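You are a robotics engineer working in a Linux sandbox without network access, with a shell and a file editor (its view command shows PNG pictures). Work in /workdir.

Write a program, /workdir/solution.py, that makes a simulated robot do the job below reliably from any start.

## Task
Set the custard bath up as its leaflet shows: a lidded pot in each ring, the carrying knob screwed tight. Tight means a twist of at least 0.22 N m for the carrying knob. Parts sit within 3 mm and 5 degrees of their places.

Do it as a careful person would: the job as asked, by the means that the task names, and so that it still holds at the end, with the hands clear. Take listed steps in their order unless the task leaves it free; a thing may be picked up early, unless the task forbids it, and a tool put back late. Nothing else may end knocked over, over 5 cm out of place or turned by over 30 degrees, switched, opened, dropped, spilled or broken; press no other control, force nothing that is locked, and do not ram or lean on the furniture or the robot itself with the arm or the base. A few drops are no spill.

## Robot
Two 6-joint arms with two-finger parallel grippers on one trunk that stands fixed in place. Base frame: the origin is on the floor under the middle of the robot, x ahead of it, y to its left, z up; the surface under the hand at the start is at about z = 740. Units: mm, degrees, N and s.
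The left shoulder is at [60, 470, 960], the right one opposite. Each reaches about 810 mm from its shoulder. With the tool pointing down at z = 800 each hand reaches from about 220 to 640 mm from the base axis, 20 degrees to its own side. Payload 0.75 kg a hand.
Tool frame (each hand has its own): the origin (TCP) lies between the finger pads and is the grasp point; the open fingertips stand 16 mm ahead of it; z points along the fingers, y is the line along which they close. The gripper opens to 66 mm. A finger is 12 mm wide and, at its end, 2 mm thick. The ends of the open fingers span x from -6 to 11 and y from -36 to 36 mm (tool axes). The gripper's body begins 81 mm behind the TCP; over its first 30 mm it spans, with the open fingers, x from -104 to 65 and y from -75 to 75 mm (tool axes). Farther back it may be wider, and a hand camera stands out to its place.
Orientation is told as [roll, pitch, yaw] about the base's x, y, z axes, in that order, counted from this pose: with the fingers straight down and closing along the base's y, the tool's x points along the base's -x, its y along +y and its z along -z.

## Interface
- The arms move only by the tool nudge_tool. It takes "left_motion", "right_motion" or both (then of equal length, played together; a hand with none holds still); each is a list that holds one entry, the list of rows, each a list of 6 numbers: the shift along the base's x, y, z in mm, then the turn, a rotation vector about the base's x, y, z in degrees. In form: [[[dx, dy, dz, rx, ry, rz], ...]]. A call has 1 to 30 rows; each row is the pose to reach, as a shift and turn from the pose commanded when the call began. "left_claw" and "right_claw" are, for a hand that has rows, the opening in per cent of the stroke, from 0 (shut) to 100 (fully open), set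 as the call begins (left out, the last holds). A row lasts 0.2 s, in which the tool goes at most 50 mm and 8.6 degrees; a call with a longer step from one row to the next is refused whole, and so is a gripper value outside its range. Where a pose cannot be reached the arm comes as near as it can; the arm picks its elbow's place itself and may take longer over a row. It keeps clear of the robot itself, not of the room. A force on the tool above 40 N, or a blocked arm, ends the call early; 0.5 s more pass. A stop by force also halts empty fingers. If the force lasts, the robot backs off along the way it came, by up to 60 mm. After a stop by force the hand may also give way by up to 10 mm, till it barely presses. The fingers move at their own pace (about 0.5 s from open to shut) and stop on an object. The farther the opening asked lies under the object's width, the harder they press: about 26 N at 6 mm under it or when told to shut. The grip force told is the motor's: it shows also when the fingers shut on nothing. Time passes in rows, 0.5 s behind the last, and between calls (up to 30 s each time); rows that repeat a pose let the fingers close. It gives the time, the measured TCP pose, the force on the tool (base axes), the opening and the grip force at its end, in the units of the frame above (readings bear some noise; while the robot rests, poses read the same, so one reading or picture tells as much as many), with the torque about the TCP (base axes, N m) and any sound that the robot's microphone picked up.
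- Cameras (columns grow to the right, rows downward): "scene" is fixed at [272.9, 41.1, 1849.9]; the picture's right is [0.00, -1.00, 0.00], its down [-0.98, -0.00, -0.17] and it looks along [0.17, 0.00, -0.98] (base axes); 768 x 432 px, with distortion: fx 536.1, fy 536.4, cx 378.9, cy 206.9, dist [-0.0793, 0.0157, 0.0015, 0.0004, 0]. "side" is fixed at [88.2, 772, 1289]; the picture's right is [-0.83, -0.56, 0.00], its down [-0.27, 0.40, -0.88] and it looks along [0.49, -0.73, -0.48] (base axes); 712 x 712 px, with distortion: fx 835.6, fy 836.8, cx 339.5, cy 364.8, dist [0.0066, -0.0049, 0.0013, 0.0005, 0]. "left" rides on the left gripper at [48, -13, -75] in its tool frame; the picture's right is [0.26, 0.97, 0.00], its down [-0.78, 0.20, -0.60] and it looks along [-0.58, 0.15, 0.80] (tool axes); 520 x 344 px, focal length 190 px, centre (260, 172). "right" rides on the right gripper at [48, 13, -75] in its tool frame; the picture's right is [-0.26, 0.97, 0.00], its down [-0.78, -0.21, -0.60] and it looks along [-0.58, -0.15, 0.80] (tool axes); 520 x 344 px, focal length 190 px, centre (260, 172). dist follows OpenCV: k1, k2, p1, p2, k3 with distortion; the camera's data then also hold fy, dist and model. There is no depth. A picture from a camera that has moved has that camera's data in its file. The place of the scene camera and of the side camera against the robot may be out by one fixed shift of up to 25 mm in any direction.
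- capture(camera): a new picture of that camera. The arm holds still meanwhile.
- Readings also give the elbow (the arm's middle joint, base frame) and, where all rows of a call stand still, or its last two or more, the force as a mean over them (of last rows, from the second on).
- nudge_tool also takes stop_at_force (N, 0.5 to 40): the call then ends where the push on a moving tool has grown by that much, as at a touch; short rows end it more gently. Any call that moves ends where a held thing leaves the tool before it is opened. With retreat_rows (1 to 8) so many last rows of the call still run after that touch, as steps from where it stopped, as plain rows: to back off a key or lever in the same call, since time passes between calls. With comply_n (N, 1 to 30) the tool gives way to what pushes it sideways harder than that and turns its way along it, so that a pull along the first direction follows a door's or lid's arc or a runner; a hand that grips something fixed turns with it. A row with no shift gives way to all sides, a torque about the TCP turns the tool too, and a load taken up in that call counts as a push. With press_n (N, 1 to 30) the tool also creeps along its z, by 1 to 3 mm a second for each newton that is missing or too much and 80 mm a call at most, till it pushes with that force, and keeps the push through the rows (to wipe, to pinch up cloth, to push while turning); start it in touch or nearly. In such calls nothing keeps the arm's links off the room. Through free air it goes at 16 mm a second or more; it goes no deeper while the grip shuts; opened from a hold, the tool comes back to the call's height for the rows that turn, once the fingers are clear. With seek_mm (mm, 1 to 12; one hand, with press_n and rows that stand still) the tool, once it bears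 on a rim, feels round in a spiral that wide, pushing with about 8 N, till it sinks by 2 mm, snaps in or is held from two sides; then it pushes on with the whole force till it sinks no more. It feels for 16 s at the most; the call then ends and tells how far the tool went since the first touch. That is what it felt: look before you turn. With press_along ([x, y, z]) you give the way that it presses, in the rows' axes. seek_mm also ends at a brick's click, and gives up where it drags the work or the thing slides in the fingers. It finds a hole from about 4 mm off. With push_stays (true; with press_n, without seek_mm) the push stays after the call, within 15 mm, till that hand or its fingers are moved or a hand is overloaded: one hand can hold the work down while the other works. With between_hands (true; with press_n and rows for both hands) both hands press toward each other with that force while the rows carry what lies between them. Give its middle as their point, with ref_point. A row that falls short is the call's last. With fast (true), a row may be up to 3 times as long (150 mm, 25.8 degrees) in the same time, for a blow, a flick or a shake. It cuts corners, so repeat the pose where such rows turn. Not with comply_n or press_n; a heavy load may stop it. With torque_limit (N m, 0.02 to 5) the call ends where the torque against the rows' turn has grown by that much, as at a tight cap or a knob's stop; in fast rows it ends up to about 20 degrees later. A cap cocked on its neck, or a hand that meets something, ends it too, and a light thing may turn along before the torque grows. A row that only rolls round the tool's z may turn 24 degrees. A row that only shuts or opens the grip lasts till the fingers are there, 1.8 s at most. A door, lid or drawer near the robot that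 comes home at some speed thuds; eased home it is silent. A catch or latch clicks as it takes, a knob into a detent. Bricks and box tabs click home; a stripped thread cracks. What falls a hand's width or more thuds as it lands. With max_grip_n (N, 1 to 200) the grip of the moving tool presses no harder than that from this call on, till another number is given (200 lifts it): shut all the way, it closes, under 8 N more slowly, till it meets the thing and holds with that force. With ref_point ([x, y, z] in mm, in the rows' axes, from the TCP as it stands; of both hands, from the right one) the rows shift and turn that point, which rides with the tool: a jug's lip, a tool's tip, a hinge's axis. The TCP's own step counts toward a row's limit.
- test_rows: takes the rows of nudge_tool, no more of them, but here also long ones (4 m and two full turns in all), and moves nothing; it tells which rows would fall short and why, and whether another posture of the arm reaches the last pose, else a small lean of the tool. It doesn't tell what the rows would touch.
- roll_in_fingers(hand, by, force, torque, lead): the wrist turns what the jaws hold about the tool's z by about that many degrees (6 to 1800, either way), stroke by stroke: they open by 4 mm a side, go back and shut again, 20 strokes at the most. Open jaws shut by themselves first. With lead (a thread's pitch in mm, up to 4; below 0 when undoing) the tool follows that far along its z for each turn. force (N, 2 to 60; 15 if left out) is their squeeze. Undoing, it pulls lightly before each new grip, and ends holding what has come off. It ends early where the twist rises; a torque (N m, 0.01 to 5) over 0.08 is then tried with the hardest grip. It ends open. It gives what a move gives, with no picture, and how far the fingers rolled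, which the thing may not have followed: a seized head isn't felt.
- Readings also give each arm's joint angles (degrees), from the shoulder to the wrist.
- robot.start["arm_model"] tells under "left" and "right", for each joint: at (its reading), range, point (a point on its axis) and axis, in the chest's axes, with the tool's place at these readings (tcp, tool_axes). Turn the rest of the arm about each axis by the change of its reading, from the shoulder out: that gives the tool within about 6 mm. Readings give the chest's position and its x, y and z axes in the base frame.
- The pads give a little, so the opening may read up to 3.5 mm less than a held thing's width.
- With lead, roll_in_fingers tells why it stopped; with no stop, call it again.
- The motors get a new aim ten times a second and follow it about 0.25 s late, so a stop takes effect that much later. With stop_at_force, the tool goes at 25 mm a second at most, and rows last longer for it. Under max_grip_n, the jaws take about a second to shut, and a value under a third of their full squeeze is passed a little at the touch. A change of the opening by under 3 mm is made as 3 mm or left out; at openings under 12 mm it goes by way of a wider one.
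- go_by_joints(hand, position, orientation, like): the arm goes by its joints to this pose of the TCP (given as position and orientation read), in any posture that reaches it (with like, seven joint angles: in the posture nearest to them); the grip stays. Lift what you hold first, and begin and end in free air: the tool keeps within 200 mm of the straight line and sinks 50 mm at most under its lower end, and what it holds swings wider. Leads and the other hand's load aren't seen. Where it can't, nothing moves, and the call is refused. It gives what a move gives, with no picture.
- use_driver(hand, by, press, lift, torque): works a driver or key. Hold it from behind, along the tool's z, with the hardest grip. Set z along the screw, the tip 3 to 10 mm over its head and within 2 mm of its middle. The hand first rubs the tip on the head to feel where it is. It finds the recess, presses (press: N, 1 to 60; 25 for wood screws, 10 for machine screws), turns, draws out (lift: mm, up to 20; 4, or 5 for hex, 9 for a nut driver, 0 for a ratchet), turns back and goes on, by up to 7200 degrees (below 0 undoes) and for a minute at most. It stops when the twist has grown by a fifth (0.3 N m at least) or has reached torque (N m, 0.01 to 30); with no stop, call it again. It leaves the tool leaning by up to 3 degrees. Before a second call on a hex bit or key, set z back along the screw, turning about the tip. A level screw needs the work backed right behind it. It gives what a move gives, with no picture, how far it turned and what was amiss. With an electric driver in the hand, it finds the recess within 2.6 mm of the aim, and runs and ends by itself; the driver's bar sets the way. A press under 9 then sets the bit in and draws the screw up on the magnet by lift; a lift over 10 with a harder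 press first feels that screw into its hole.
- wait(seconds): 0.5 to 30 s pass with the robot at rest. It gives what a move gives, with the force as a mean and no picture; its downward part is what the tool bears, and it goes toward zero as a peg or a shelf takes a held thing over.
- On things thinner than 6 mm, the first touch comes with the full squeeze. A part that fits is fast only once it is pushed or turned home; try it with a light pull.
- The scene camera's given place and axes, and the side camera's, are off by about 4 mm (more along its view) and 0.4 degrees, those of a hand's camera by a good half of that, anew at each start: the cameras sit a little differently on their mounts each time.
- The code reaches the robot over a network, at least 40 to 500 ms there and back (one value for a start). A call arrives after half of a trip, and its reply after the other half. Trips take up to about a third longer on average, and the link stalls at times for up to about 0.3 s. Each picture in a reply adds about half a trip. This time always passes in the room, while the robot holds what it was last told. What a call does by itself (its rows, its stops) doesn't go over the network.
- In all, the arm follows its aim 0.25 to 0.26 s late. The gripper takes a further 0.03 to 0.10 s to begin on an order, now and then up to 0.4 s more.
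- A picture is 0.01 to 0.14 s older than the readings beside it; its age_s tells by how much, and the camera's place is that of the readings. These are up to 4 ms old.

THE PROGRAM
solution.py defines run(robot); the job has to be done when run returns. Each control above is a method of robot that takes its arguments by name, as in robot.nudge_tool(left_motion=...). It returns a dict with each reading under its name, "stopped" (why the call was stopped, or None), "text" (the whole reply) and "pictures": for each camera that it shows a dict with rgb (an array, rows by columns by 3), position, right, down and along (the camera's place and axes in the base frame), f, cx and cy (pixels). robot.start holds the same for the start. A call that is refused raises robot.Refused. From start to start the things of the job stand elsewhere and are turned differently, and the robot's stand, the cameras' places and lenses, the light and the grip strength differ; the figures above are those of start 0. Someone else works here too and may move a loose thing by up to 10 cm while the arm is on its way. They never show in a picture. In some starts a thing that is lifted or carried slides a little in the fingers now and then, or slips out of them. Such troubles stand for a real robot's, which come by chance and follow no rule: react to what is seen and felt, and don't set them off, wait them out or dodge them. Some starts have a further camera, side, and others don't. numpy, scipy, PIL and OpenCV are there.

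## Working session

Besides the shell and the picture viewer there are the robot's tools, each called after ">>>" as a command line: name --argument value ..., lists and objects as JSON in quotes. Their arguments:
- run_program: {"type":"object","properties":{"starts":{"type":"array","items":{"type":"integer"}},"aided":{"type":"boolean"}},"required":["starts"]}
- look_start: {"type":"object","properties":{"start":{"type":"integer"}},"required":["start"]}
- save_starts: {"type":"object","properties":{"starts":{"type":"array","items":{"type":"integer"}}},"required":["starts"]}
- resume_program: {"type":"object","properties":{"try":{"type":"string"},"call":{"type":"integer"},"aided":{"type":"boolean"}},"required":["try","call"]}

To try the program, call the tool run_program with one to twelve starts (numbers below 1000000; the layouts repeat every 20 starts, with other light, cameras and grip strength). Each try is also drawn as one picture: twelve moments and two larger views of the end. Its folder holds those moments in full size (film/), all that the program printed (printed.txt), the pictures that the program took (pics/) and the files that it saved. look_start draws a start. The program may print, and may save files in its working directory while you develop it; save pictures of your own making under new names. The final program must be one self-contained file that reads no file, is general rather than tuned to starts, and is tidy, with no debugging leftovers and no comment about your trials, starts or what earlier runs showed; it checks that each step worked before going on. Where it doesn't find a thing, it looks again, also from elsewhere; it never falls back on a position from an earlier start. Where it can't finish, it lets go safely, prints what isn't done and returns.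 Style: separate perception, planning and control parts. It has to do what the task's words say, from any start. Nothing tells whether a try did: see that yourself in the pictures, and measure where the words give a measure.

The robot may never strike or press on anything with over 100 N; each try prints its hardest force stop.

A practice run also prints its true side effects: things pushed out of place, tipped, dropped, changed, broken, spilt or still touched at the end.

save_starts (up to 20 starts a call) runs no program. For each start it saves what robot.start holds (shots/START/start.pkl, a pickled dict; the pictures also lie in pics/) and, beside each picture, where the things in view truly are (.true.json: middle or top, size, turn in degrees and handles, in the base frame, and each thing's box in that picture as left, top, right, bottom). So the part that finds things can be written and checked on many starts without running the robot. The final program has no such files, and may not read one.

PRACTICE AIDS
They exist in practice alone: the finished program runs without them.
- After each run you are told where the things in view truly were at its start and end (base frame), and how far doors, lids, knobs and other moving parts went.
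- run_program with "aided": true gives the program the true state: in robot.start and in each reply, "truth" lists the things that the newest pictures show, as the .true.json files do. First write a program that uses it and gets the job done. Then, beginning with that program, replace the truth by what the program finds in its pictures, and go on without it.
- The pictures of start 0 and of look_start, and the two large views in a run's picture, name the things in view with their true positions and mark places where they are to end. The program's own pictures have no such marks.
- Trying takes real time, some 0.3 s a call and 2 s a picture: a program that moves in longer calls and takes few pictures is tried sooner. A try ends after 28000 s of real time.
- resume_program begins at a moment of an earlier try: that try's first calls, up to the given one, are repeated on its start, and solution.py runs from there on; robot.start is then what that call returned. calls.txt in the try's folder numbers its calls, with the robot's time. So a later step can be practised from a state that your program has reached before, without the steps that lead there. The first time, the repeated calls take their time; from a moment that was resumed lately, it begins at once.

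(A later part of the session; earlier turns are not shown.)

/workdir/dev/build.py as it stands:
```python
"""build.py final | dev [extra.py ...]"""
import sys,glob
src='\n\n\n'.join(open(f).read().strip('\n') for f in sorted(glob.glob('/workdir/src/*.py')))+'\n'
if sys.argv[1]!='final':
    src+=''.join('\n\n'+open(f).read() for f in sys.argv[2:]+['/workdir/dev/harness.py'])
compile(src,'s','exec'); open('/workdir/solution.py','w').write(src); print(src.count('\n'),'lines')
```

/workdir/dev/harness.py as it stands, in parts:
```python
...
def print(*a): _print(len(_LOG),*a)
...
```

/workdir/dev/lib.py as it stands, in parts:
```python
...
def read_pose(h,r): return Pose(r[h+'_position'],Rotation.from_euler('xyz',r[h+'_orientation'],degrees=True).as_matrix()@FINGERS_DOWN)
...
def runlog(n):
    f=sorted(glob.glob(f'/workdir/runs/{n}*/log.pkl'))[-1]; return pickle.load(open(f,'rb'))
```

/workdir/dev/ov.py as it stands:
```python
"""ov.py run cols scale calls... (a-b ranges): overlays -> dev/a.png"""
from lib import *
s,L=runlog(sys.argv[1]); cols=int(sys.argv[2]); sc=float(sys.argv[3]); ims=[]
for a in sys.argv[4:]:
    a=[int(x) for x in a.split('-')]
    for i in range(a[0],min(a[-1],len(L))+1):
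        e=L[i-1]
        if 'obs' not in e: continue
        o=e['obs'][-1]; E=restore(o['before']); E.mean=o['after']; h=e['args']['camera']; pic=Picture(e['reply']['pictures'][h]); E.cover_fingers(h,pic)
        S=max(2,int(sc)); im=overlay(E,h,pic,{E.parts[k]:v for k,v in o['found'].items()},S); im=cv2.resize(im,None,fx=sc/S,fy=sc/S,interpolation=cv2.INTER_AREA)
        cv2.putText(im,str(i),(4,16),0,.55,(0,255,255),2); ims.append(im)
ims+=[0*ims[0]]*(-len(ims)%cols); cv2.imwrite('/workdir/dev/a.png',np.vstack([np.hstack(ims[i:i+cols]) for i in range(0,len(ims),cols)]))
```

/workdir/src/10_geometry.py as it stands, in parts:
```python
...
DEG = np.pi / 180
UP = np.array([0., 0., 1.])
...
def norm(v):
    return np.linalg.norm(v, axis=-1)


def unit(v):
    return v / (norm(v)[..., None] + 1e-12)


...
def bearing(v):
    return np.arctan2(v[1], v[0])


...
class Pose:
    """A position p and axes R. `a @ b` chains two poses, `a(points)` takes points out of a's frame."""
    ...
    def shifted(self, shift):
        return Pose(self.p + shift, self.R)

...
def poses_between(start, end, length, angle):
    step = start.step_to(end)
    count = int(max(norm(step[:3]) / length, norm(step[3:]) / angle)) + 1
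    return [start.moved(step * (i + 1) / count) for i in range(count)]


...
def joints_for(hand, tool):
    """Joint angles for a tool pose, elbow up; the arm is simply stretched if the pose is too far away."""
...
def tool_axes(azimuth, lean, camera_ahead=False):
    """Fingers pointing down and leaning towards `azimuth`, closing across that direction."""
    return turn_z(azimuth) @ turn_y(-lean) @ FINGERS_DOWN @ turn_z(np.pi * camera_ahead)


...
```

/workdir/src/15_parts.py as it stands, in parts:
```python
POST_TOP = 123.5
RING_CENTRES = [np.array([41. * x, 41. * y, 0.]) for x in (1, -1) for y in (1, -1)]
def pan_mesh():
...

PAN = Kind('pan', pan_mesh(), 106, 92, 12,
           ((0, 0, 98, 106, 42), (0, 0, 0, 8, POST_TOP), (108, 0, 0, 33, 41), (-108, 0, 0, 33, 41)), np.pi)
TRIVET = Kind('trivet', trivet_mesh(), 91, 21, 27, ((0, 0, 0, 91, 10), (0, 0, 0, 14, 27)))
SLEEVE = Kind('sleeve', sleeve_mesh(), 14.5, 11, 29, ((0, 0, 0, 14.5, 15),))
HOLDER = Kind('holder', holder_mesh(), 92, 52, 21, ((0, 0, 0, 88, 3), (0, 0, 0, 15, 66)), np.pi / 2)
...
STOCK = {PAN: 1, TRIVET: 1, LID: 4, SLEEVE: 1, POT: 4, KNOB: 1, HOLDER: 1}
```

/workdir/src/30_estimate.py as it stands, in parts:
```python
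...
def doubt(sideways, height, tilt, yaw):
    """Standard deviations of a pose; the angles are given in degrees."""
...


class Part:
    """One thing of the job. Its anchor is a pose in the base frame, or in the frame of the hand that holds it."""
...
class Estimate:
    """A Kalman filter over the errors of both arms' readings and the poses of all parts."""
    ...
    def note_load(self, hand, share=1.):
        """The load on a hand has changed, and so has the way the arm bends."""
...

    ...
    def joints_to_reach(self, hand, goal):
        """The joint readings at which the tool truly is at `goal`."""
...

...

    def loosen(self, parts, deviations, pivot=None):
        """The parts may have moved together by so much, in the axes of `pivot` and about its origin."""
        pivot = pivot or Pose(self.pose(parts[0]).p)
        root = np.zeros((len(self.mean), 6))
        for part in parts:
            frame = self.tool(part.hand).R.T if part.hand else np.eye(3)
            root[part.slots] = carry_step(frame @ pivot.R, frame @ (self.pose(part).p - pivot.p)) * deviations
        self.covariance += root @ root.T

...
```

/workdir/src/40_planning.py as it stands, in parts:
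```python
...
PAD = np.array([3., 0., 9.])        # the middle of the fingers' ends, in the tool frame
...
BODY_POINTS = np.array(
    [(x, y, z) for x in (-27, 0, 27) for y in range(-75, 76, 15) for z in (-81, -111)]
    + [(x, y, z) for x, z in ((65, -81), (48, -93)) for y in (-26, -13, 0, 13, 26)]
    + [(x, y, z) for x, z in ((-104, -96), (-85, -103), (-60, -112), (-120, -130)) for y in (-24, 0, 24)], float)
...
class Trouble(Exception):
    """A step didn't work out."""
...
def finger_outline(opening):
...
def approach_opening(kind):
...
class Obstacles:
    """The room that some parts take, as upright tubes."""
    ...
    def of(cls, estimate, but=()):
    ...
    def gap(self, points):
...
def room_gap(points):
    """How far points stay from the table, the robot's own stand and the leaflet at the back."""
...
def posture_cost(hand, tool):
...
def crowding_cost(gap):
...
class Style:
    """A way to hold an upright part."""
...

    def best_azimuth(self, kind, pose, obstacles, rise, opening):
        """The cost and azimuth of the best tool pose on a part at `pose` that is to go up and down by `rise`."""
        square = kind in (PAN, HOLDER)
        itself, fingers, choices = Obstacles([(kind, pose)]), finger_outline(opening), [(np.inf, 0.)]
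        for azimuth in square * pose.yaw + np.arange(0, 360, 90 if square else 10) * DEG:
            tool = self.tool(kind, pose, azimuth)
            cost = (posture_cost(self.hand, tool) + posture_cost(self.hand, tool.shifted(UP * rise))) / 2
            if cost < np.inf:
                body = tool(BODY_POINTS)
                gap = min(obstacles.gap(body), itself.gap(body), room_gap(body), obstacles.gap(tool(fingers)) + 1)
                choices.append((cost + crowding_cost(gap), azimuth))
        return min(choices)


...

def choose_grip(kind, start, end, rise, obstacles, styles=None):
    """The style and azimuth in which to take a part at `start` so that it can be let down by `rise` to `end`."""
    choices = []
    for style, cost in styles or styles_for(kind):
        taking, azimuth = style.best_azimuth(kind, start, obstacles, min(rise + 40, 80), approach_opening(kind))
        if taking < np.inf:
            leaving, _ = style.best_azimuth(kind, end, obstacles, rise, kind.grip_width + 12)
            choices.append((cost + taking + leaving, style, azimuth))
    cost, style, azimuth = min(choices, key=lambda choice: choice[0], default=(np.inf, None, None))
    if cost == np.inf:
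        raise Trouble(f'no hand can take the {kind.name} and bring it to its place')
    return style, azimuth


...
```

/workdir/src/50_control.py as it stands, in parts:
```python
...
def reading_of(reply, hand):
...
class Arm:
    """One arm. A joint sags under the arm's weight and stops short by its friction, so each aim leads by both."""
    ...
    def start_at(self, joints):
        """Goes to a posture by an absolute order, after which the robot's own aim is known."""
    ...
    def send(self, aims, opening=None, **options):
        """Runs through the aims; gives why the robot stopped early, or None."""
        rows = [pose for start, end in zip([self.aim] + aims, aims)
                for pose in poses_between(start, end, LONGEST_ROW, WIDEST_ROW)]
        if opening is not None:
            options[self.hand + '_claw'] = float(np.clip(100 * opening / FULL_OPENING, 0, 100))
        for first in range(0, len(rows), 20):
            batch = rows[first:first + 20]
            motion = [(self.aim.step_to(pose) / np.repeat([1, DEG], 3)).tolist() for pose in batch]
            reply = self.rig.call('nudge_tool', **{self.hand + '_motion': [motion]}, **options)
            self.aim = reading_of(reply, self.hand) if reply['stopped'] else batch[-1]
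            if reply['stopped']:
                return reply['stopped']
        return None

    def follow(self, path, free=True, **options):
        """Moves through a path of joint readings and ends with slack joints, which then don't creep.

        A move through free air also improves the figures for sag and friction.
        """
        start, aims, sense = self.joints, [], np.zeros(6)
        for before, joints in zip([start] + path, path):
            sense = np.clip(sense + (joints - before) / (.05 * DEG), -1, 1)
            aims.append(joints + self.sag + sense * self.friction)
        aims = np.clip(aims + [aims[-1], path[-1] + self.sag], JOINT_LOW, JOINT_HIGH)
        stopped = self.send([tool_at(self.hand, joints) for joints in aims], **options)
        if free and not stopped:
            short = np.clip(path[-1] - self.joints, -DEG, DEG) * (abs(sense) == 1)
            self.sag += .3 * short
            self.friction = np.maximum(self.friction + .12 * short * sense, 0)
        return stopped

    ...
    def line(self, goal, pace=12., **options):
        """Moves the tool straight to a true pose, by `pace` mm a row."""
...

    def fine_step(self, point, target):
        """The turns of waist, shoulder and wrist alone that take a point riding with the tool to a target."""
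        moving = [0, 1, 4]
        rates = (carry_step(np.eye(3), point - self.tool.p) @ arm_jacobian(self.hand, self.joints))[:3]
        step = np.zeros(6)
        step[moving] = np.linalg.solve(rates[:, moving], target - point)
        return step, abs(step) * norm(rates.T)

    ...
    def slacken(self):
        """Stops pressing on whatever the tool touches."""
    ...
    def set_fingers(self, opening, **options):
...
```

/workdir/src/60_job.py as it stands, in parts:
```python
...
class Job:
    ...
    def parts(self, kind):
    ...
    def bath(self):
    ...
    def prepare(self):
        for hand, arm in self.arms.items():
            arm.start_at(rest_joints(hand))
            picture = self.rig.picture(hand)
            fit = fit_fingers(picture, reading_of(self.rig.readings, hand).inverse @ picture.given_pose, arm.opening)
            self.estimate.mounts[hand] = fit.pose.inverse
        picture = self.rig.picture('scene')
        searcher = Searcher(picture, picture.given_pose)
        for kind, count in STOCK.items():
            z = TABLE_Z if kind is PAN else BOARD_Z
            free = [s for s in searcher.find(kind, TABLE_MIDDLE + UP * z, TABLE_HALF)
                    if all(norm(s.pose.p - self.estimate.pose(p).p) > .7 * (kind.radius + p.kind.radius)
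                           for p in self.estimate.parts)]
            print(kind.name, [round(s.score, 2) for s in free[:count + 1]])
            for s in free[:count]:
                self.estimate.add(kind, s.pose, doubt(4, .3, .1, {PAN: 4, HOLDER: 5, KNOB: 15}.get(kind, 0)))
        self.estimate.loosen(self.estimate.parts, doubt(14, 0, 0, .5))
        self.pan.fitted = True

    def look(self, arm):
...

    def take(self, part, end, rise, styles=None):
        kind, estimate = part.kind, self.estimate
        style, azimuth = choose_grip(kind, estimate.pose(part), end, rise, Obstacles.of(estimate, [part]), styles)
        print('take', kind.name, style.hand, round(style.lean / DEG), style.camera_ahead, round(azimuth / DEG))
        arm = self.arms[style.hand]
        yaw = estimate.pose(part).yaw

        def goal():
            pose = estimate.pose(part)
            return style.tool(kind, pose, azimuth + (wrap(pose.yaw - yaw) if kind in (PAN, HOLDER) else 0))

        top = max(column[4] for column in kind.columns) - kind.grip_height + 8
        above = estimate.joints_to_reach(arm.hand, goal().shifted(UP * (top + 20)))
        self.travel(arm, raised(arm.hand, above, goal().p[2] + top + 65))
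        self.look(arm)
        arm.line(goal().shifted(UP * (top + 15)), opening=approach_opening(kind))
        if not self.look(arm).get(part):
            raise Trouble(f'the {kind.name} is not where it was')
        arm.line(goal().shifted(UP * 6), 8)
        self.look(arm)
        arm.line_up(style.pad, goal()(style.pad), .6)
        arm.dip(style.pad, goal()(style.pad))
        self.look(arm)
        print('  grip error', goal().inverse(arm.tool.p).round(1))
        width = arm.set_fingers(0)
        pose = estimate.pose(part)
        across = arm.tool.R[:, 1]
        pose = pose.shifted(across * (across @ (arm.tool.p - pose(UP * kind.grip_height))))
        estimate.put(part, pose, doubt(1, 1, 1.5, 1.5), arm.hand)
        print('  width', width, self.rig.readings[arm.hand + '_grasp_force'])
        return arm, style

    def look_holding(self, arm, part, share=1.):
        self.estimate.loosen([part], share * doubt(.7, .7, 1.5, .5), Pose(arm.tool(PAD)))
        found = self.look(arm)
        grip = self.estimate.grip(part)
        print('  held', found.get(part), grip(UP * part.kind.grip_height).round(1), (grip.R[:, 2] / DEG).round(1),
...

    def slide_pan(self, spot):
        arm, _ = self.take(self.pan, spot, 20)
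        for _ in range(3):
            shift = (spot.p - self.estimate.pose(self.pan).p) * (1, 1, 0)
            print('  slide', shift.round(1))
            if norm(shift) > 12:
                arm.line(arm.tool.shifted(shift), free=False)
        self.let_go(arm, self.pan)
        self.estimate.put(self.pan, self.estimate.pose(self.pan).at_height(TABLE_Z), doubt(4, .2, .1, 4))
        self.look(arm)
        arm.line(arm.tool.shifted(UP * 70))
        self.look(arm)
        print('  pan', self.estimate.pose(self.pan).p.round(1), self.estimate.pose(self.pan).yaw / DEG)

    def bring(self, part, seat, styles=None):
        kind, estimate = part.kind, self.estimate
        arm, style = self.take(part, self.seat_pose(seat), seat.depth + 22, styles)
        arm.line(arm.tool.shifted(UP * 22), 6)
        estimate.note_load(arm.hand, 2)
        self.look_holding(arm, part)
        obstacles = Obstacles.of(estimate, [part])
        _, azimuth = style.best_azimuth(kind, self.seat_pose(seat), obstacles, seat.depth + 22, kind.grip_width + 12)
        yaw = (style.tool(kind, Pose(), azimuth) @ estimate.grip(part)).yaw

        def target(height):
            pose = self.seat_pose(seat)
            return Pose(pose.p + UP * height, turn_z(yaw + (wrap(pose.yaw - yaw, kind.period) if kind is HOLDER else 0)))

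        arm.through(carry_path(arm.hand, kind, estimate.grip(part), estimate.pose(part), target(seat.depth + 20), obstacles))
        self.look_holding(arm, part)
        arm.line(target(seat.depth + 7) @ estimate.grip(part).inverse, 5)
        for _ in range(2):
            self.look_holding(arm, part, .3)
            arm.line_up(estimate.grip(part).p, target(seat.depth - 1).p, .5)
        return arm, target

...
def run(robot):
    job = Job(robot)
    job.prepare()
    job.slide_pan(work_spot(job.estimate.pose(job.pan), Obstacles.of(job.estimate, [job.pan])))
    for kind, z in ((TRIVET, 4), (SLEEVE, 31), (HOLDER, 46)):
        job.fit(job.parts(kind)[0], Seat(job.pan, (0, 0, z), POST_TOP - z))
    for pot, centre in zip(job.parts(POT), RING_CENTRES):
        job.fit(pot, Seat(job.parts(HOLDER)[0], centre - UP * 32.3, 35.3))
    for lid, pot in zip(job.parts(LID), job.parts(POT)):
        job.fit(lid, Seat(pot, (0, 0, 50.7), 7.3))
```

View /workdir/runs/010_start0/film.png

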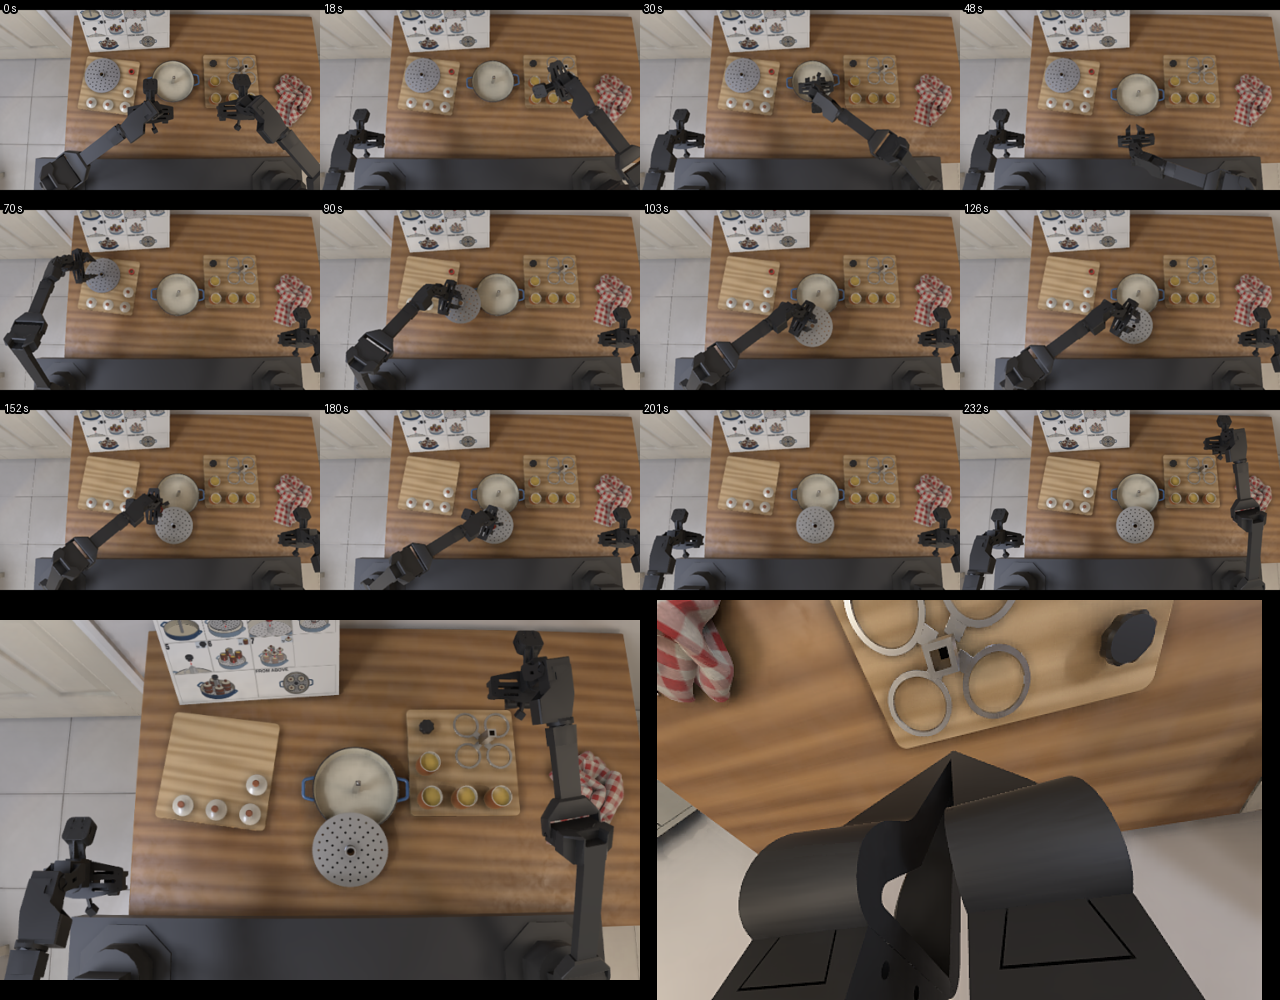

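```bash
cd /workdir/dev && python ov.py 010 3 1 6-30 && cat > calls.py <<'E'
"""calls.py run a-b : list calls"""
from lib import *
s,L=runlog(sys.argv[1]); a=[int(x) for x in sys.argv[2].split('-')]
np.set_printoptions(precision=1)
for i in range(a[0],min(a[-1],len(L))+1):
    e=L[i-1]; r=e['reply']
    if e['name']=='capture': print(i,'capture',e['args']['camera'],[o['found'] for o in e.get('obs',[])]); continue
    h='left' if 'left_motion' in e['args'] or e['args'].get('hand')=='left' else 'right'
    m=e.get('move'); q=joints_for(h,read_pose(h,r))
    print(i,e['name'][:5],h[0],len(e['args'].get(h+'_motion',[[]])[0]),'t',round(r['clock'],1),np.array(r[h+'_position']),'q',q/DEG,'err',((m['end']-m['path'][-1])/DEG).round(2).tolist() if m else '','F',np.array(r[h+'_wrist_force']),'w',r[h+'_gripper_width'],r['stopped'] or '')
E
python calls.py 010 6-26; python calls.py 010 103-125
```

```text
6 nudge r 20 t 17.6 [ 510.2 -263.9  983.5] q [ 31.1  17.1  84.8 -18.4  63.2 -73.3] err  F [-11.4  -8.3  -3.2] w 66.0 
7 nudge r 15 t 21.6 [530.2 -31.7 941.9] q [  50.7   44.3   52.1  -30.4   58.7 -119.9] err [-0.03, -0.16, 0.72, -0.16, -0.22, 0.31] F [ -9.5 -12.   -4.4] w 66.0 
8 capture right [{0: True, 1: True}]
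9 nudge r 7 t 24.6 [538.5 -27.6 891. ] q [  50.7   52.3   46.   -31.2   60.8 -122. ] err [-0.01, 0.03, 0.16, 0.1, 0.18, 0.02] F [-2.1 -3.   0.1] w 34.1 
10 capture right [{0: True, 1: True, 8: True}]
11 nudge r 8 t 27.7 [538.4 -24.8 844. ] q [  50.9   55.8   48.5  -33.4   55.7 -117.9] err [0.14, 0.38, -0.42, -0.07, 0.22, 0.3] F [ 9.1 12.3 -0.8] w 34.1 
12 capture right [{0: True, 1: True, 6: True}]
13 nudge r 3 t 29.7 [539.  -24.4 844.8] q [  50.9   55.7   48.6  -33.5   55.4 -117.9] err [0.09, -0.1, 0.11, -0.1, -0.0, 0.05] F [-1.8 -2.3 -0.1] w 34.1 
14 nudge r 3 t 31.1 [539.1 -23.6 845. ] q [  50.9   55.7   48.6  -33.5   55.2 -117.8] err [0.1, -0.01, 0.01, -0.0, -0.22, 0.02] F [ 3.3  4.6 -1. ] w 34.1 
15 nudge r 3 t 32.6 [539.6 -23.9 845.1] q [  50.9   55.7   48.5  -33.5   55.3 -117.8] err [0.05, 0.06, -0.15, 0.01, 0.1, -0.0] F [-1.9 -4.   0.2] w 34.1 
16 nudge r 3 t 34.0 [539.7 -24.1 845.3] q [  50.9   55.7   48.5  -33.5   55.3 -117.9] err [0.03, -0.04, 0.04, 0.01, -0.01, -0.02] F [ -7.4 -10.2  -0.9] w 34.1 
17 nudge r 6 t 36.1 [539.8 -24.1 842.6] q [  50.8   56.1   48.1  -33.3   55.6 -118.3] err [-0.04, -0.0, -0.46, 0.26, 0.24, -0.44] F [-11.6 -15.4  -0.4] w 34.1 
18 capture right [{0: True, 1: True, 6: True}]
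19 nudge r 4 t 38.7 [540.2 -25.1 843. ] q [  50.8   56.2   47.9  -33.2   55.9 -118.4] err  F [-12.3 -15.5  -0.2] w 11.8 
20 nudge r 20 t 42.3 [408.7 -23.9 840.6] q [ 62.6  40.3  79.4 -43.1  49.9 -95.4] err [-10.62, 6.57, -11.9, 3.28, -2.14, -13.65] F [-2.3 -7.2 -1.1] w 0.0 stopped in row 12 (right hand): the held thing left the tool; the commanded pose is now the measured one
21 nudge r 10 t 45.1 [316.  -19.2 852.1] q [ 73.1  33.3  90.7 -46.8  51.7 -81.7] err [0.01, -0.9, -0.46, -0.48, -0.08, 0.14] F [ 0.   1.2 -2.6] w 0.0 
22 nudge r 2 t 46.4 [317.5 -17.7 855.8] q [ 73.1  33.1  90.4 -47.   51.9 -81.7] err  F [ 0.8  4.5 -7. ] w 0.0 
23 nudge r 4 t 48.3 [317.8 -17.2 856.8] q [ 73.1  33.   90.4 -47.1  51.8 -81.7] err  F [ 0.  -2.  -5.7] w 26.0 
24 capture right [{0: False, 2: True}]
25 nudge r 8 t 51.6 [319.8 -13.9 938.3] q [ 73.   26.   85.5 -42.2  59.4 -90.8] err [-0.05, -0.68, -0.97, -0.08, -0.03, -0.55] F [ 0.6  2.3 -1.2] w 26.0 
26 capture right [{0: False}]
103 nudge l 7 t 193.0 [322.7 -24.2 895.7] q [ -57.9   38.9   64.1  -12.4   68.3 -121.7] err [0.0, -0.05, 0.02, 0.15, 0.04, -0.29] F [ 0.2  0.8 -1.6] w 42.5 
104 nudge l 4 t 194.7 [324.2 -26.7 919.5] q [ -57.9   36.5   64.   -12.5   68.2 -121.5] err [0.01, 0.12, -0.08, -0.05, -0.11, 0.16] F [  6.6 -11.8   0.9] w 42.5 
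105 nudge l 20 t 199.6 [261.9 469.7 957. ] q [ -0.4 -27.7 136.5   0.3  69.9  -0.4] err  F [ 8.5 -1.   1. ] w 42.5 
106 nudge l 2 t 200.9 [261.2 469.7 955.9] q [ -0.4 -27.7 136.7   0.3  69.8  -0.4] err [-0.39, -1.1, -0.41, 0.33, 0.32, -0.4] F [-3.6  0.3 -0.3] w 42.5 
107 nudge r 20 t 205.8 [ 619.8 -379.1  907.1] q [10.4 41.9 55.6 -3.3 75.4 12.3] err  F [-21.1  -4.4  -2.8] w 26.0 
108 nudge r 1 t 206.9 [ 619.5 -378.6  906.8] q [10.3 41.9 55.6 -3.1 75.4 12.1] err [0.15, 1.93, -5.06, -0.33, 4.31, 0.64] F [10.7  1.9  0.8] w 26.0 
109 nudge r 5 t 208.7 [ 617.8 -381.9  902. ] q [10.  41.8 56.6 -2.9 74.8 12.1] err [-0.21, 1.87, -4.05, -0.16, 3.74, 0.67] F [ 7.5  1.6 -1.5] w 26.0 
110 capture right [{12: True, 11: True}]
111 nudge r 7 t 211.7 [ 613.5 -384.8  856.4] q [ 9.9 46.2 57.1 -3.5 73.8 11.9] err [-0.01, 0.64, -2.75, -0.11, 3.19, 0.44] F [-12.   -2.8  -1.6] w 43.1 
112 capture right [{12: True, 11: True}]
113 nudge r 7 t 214.5 [ 613.8 -384.   829.6] q [10.  47.8 59.5 -3.5 69.4 11.8] err [0.04, -0.04, -2.33, -0.06, 3.01, 0.25] F [-6.1 -0.7  0.6] w 43.1 
114 capture right [{12: True, 11: True}]
115 nudge r 3 t 216.7 [ 617.8 -383.6  840.7] q [10.  47.9 57.  -3.5 71.7 11.9] err [-0.02, 0.13, -2.44, 0.02, 2.9, 0.05] F [-19.9  -2.9   0. ] w 43.1 
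116 nudge r 3 t 218.1 [ 621.7 -382.7  850.2] q [10.  48.  54.9 -3.4 73.4 12.1] err [0.01, 0.16, -2.17, 0.06, 1.93, 0.19] F [-13.3  -2.3  -0.4] w 43.1 
117 nudge r 3 t 219.6 [ 623.4 -382.4  861.9] q [10.  48.2 52.4 -3.4 76.1 12.1] err [0.02, 0.11, -2.51, -0.01, 2.33, 0.07] F [-16.8  -2.6   1.4] w 43.1 
118 nudge r 3 t 221.1 [ 627.2 -381.9  873.6] q [10.  48.7 49.  -3.4 78.9 12. ] err [-0.01, 0.57, -3.35, 0.03, 2.31, -0.08] F [-7.  -1.3  2.4] w 43.1 
119 nudge r 3 t 222.6 [ 629.5 -381.8  884.3] q [10.  49.7 45.2 -3.5 82.3 12. ] err [0.01, 0.94, -3.85, -0.07, 2.28, -0.08] F [-15.5  -2.4   0.8] w 43.1 
120 nudge r 3 t 224.0 [ 632.6 -381.4  895.3] q [10.  51.5 39.5 -3.5 86.8 11.8] err [0.01, 1.84, -5.63, -0.03, 2.92, -0.16] F [-26.2  -4.   -3.9] w 43.1 
121 nudge r 3 t 225.5 [ 634.7 -381.5  906.4] q [10.  54.4 32.  -3.6 92.7 11.5] err [-0.02, 2.84, -7.58, -0.07, 3.58, -0.27] F [-12.3  -2.9  -1.6] w 43.1 
122 nudge r 3 t 226.9 [ 637.3 -379.4  919. ] q [ 10.1  60.7  17.   -3.7 102.1  11. ] err [0.09, 6.37, -14.93, -0.09, 6.63, -0.54] F [-11.6  -2.2   0.1] w 43.1 
123 nudge r 6 t 227.9 [ 637.5 -379.2  915.2] q [ 10.2  61.7  15.8  -3.7 102.7  11. ] err [0.03, -9.58, -1.23, -0.05, 0.56, -0.02] F [-6.1 -0.4  1.9] w 43.1 
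124 capture right [{12: True, 11: True}]
125 nudge r 4 t 230.3 [ 638.3 -379.1  913.2] q [ 10.2  63.   13.6  -3.8 103.7  11. ] err  F [-5.5 -0.3  2. ] w 0.0 
```

View /workdir/dev/a.png

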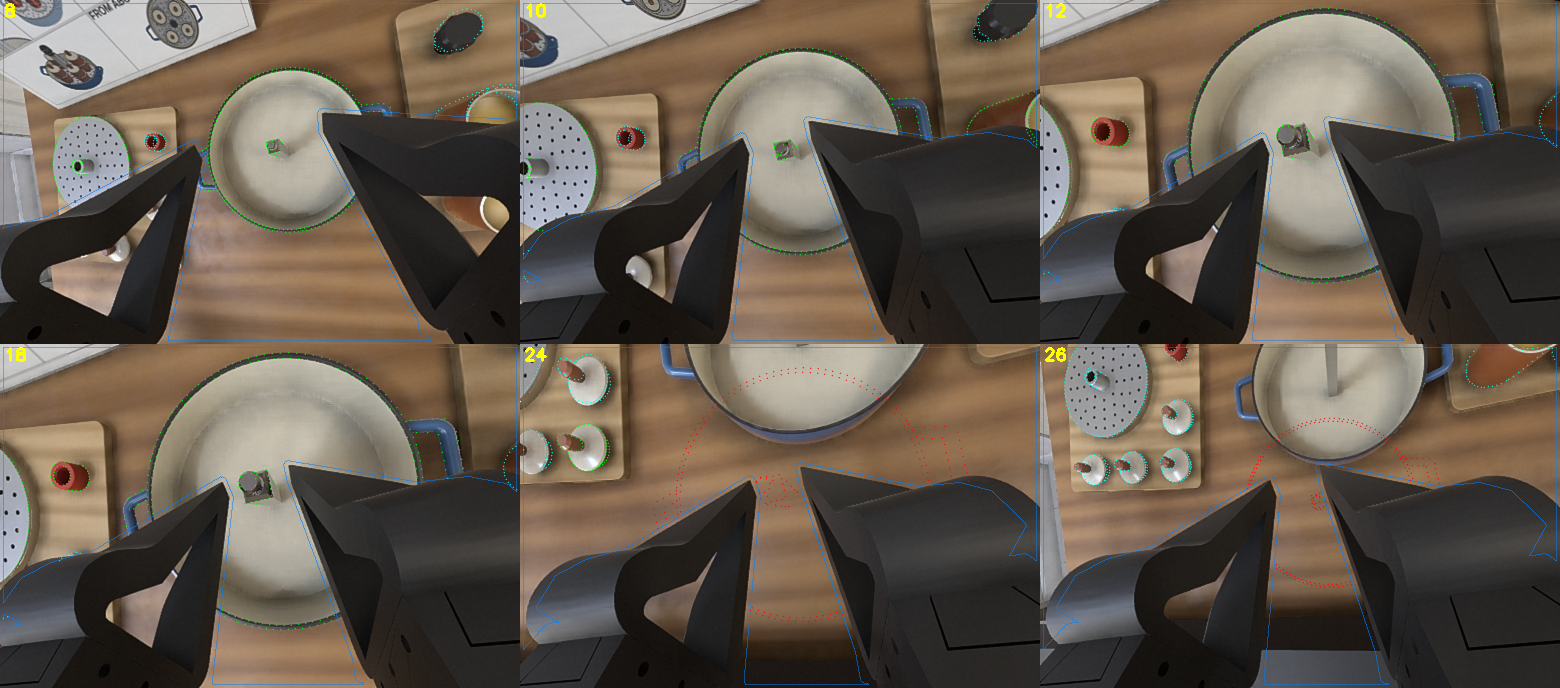

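```bash
cd /workdir
python - <<'E'
import re
def sub(f,a,b):
    s=open(f).read(); assert s.count(a)==1,(f,a,s.count(a)); open(f,'w').write(s.replace(a,b))
f='src/50_control.py'
sub(f,'''            self.aim = reading_of(reply, self.hand) if reply['stopped'] else batch[-1]
            if reply['stopped']:
                return reply['stopped']
''','''            self.aim = batch[-1]
            if reply['stopped'] or 'out of reach' in reply['text']:
                self.start_at(self.joints + self.sag)
                return reply['stopped'] or 'out of reach'
''')
sub(f,'''            short = np.clip(path[-1] - self.joints, -DEG, DEG) * (abs(sense) == 1)
''','''            short = np.clip(path[-1] - self.joints, -DEG, DEG)
''')
sub(f,'''    def fine_step(self''','''    def haul(self, goal, strain):
        """Moves a load that drags. `strain` is how far the joints lag under it; gives the new lag."""
        path = [self.estimate.joints_to_reach(self.hand, pose) + strain
                for pose in poses_between(self.tool, goal, 6, 5 * DEG)]
        self.follow(path, free=False)
        return np.clip(path[-1] - self.joints, -12 * DEG, 12 * DEG)

    def fine_step(self''')
f='src/15_parts.py'
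sub(f,"pan_mesh(), 106, 92, 12,","pan_mesh(), 106, 33, 4,")
f='src/30_estimate.py'
sub(f,'''    def loosen(self''','''    def shift(self, parts, shift):
        for part in parts:
            part.anchor = part.anchor.shifted(shift)

    def loosen(self''')
f='src/40_planning.py'
s=open(f).read()
a=s.index('    def best_azimuth'); b=s.index('def choose_grip')
s=s[:a]+'''    def cost(self, kind, pose, azimuth, obstacles, rise, opening):
        """How awkward it is to hold a part at `pose` and to take it up and down by `rise`."""
        tool = self.tool(kind, pose, azimuth)
        cost = (posture_cost(self.hand, tool) + posture_cost(self.hand, tool.shifted(UP * rise))) / 2
        if cost == np.inf:
            return cost
        body, fingers = tool(BODY_POINTS), tool(finger_outline(opening))
        return cost + crowding_cost(min(obstacles.gap(body), Obstacles([(kind, pose)]).gap(body), room_gap(body),
                                        obstacles.gap(fingers) + 1))

    def best_azimuth(self, kind, pose, obstacles, rise, opening):
        azimuths = pose.yaw + np.arange(4) * np.pi / 2 if kind is HOLDER else np.arange(0, 360, 10) * DEG
        return min((self.cost(kind, pose, azimuth, obstacles, rise, opening), azimuth) for azimuth in azimuths)


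def styles_for(kind):
    """The ways to hold a kind of part, each with a cost that grows as its camera sees less of the work."""
    best_lean, ahead = (30, True) if kind in (TRIVET, SLEEVE) else (0, False)
    return [(Style(hand, lean * DEG, side), ((lean - best_lean) / 20) ** 2 + .8 * (side != ahead))
            for hand in HANDS for lean in range(0, 46, 5) for side in (False, True) if lean or not side]


def choose_rim_grip(start, end, obstacles):
    """The style and azimuth in which to pinch the pan's near wall, so that a finger drives it along its way."""
    way = unit((end.p - start.p) * (1, 1, 0))
    inward = way * np.sign(way[0])
    choices = []
    for hand, lean, ahead, quarter in itertools.product(HANDS, range(0, 51, 5), (False, True), (1, -1)):
        azimuth = bearing(inward) + quarter * np.pi / 2
        side = tool_axes(azimuth, 0, ahead)[:, 1] @ inward
        style = Style(hand, lean * DEG, ahead, tuple(PAD + (0, side * WALL_RADIUS, 0)))
        cost = sum(style.cost(PAN, pose, azimuth, obstacles, 50, approach_opening(PAN)) for pose in (start, end))
        choices.append((cost + (lean / 30) ** 2 + .5 * (not ahead), style, azimuth))
    return cheapest(choices, 'no hand can slide the pan')


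def cheapest(choices, complaint):
    """Of choices that each begin with their cost, the rest of the best."""
    cost, *rest = min(choices, key=lambda choice: choice[0], default=[np.inf])
    if cost == np.inf:
        raise Trouble(complaint)
    return rest


'''+s[b:]
open(f,'w').write(s)
sub(f,'''    cost, style, azimuth = min(choices, key=lambda choice: choice[0], default=(np.inf, None, None))
    if cost == np.inf:
        raise Trouble(f'no hand can take the {kind.name} and bring it to its place')
    return style, azimuth
''','''    return cheapest(choices, f'no hand can take the {kind.name} and bring it to its place')
''')
sub('src/15_parts.py','POST_TOP = 123.5','POST_TOP, WALL_RADIUS = 123.5, 102.')
f='src/60_job.py'
sub(f,'''    def take(self, part, end, rise, styles=None):
        kind, estimate = part.kind, self.estimate
        style, azimuth = choose_grip(kind, estimate.pose(part), end, rise, Obstacles.of(estimate, [part]), styles)
''','''    def pinch(self, part, style, azimuth):
        kind, estimate = part.kind, self.estimate
''')
sub(f,"if kind in (PAN, HOLDER) else 0))","if kind is HOLDER else 0))")
sub(f,"top = max(column[4] for column in kind.columns) - kind.grip_height + 8","top = kind.columns[-1][4] - kind.grip_height + 8")
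sub(f,'''        width = arm.set_fingers(0)
        pose = estimate.pose(part)
''','''        width = arm.set_fingers(0)
        print('  width', width, self.rig.readings[arm.hand + '_grasp_force'])
        if abs(width - kind.grip_width) > 3.5:
            raise Trouble('missed')
        return arm

    def take(self, part, end, rise, styles=None):
        kind, estimate = part.kind, self.estimate
        style, azimuth = choose_grip(kind, estimate.pose(part), end, rise, Obstacles.of(estimate, [part]), styles)
        arm = self.pinch(part, style, azimuth)
        pose = estimate.pose(part)
''')
sub(f,'''        print('  width', width, self.rig.readings[arm.hand + '_grasp_force'])
        return arm, style''','''        return arm, style''')
s=open(f).read()
a=s.index('    def slide_pan'); b=s.index('    def bring')
s=s[:a]+'''    def slide_pan(self, spot):
        estimate = self.estimate
        arm = self.pinch(self.pan, *choose_rim_grip(estimate.pose(self.pan), spot, Obstacles.of(estimate, self.bath())))
        first, strain = arm.tool, np.zeros(6)
        for _ in range(10):
            way = (spot.p - estimate.pose(self.pan).p) * (1, 1, 0)
            if norm(way) < 12:
                break
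            before = arm.tool(PAD)
            strain = arm.haul(first.shifted((before - first(PAD)) * (1, 1, 0) + unit(way) * min(norm(way), 50)), strain)
            estimate.shift(self.bath(), (arm.tool(PAD) - before) * (1, 1, 0))
            estimate.loosen(self.bath(), doubt(3, 0, 0, 4), Pose(arm.tool(PAD)))
            estimate.note_load(arm.hand, 3)
            found = self.look(arm)
            print('  slide', found.get(self.pan), estimate.pose(self.pan).p, round(estimate.pose(self.pan).yaw / DEG), strain / DEG, arm.opening, arm.tool(PAD))
        arm.slacken()
        arm.set_fingers(20)
        estimate.note_load(arm.hand, 3)
        estimate.loosen(self.bath(), doubt(2, 0, 0, 2))
        arm.line(arm.tool.shifted(UP * 70))
        found = self.look(arm)
        print('  pan', found.get(self.pan), estimate.pose(self.pan).p.round(1), estimate.pose(self.pan).yaw / DEG)

'''+s[b:]
s=s.replace("print(kind.name, [round(s.score, 2) for s in free[:count + 1]])","print(kind.name, [round(float(s.score), 2) for s in free[:count + 1]])")
s=s[:s.index("    for pot, centre in zip")]
open(f,'w').write(s)
E
cat > dev/edit.py <<'E'
import os; os.chdir('/workdir/src')
def sub(f,a,b):
    s=open(f).read(); assert s.count(a)==1,(f,a,s.count(a)); open(f,'w').write(s.replace(a,b))
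def between(f,a,b,new):
    s=open(f).read(); assert s.count(a)==1,(f,a,s.count(a)); i=s.index(a); j=s.index(b,i+1) if b else len(s); open(f,'w').write(s[:i]+new+s[j:])
E
cat > dev/harness.py <<'E'
import pickle as _pickle, traceback as _tb, time as _time
_LOG=[]; _print=print; _JOB=[]
np.set_printoptions(precision=1,suppress=True,linewidth=200)
def print(*a): _print(len(_LOG),*a)
def _dump(E): return dict(mean=E.mean.copy(),cov=E.covariance.copy(),joints=dict(E.joints),openings=dict(E.openings),mounts={h:(m.p,m.R) for h,m in E.mounts.items()},parts=[(p.kind.name,p.slots,p.anchor.p,p.anchor.R,p.hand,p.fitted) for p in E.parts])
def _state(): J=_JOB[0]; return dict(est=_dump(J.estimate),arms={h:(a.aim.p,a.aim.R,a.sag.copy(),a.friction.copy()) for h,a in J.arms.items()})
def _load(J,S):
    E=J.estimate; d=S['est']; E.mean=d['mean']; E.covariance=d['cov']; E.mounts={h:Pose(*m) for h,m in d['mounts'].items()}
    for n,sl,p,R,h,f in d['parts']:
        q=Part({k.name:k for k in STOCK}[n],sl); q.anchor=Pose(p,R); q.hand=h; q.fitted=f; E.parts.append(q)
    for h,(p,R,s,f) in S['arms'].items(): a=J.arms[h]; a.aim=Pose(p,R); a.sag=s; a.friction=f
_init=Job.__init__
def _i(self,robot): _init(self,robot); _JOB.append(self)
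Job.__init__=_i
class _Rec:
    def __init__(s,r): s._r=r; s.start=r.start; s.Refused=r.Refused
    def __getattr__(s,name):
        def f(**k):
            r=getattr(s._r,name)(**k)
            _LOG.append(dict(name=name,args=k,reply=r))
            x=[l for l in r['text'].split('\n') if l and not l.startswith(('left_','right_','chest','clock','taken','stops so')) and 'joints allow' not in l]
            if x or r['stopped']: print('   !',str(x or r['stopped'])[:300])
            return r
        return f
_follow=Arm.follow
def _f(self,path,**k):
    q0=self.joints; n=len(_LOG); sag=self.sag.copy(); fr=self.friction.copy()
    try: return _follow(self,path,**k)
    finally:
        if len(_LOG)>n: _LOG[-1]['move']=dict(hand=self.hand,start=q0,path=np.array(path),end=self.joints,sag=sag,friction=fr,free=k.get('free',True),held=[p.kind.name for p in self.estimate.parts if p.hand==self.hand])
Arm.follow=_f
_observe=Estimate.observe
def _o(self,hand,pic,*a,**k):
    b=_dump(self); f=_observe(self,hand,pic,*a,**k)
    _LOG[-1].setdefault('obs',[]).append(dict(before=b,after=self.mean.copy(),found={self.parts.index(p):bool(v) for p,v in f.items()})); return f
Estimate.observe=_o
_run=run
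def run(robot):
    t=_time.time()
    try: _run(_Rec(robot))
    except Exception: print(_tb.format_exc()[-500:])
    finally:
        print('calls',len(_LOG),'pics',sum(e['name']=='capture' for e in _LOG),'real s',round(_time.time()-t),'cpu',round(_time.process_time()))
        _pickle.dump((robot.start,_LOG),open('log.pkl','wb')); _pickle.dump(_state(),open('state.pkl','wb'))
E
python dev/build.py dev
```

```text
1421 lines
```

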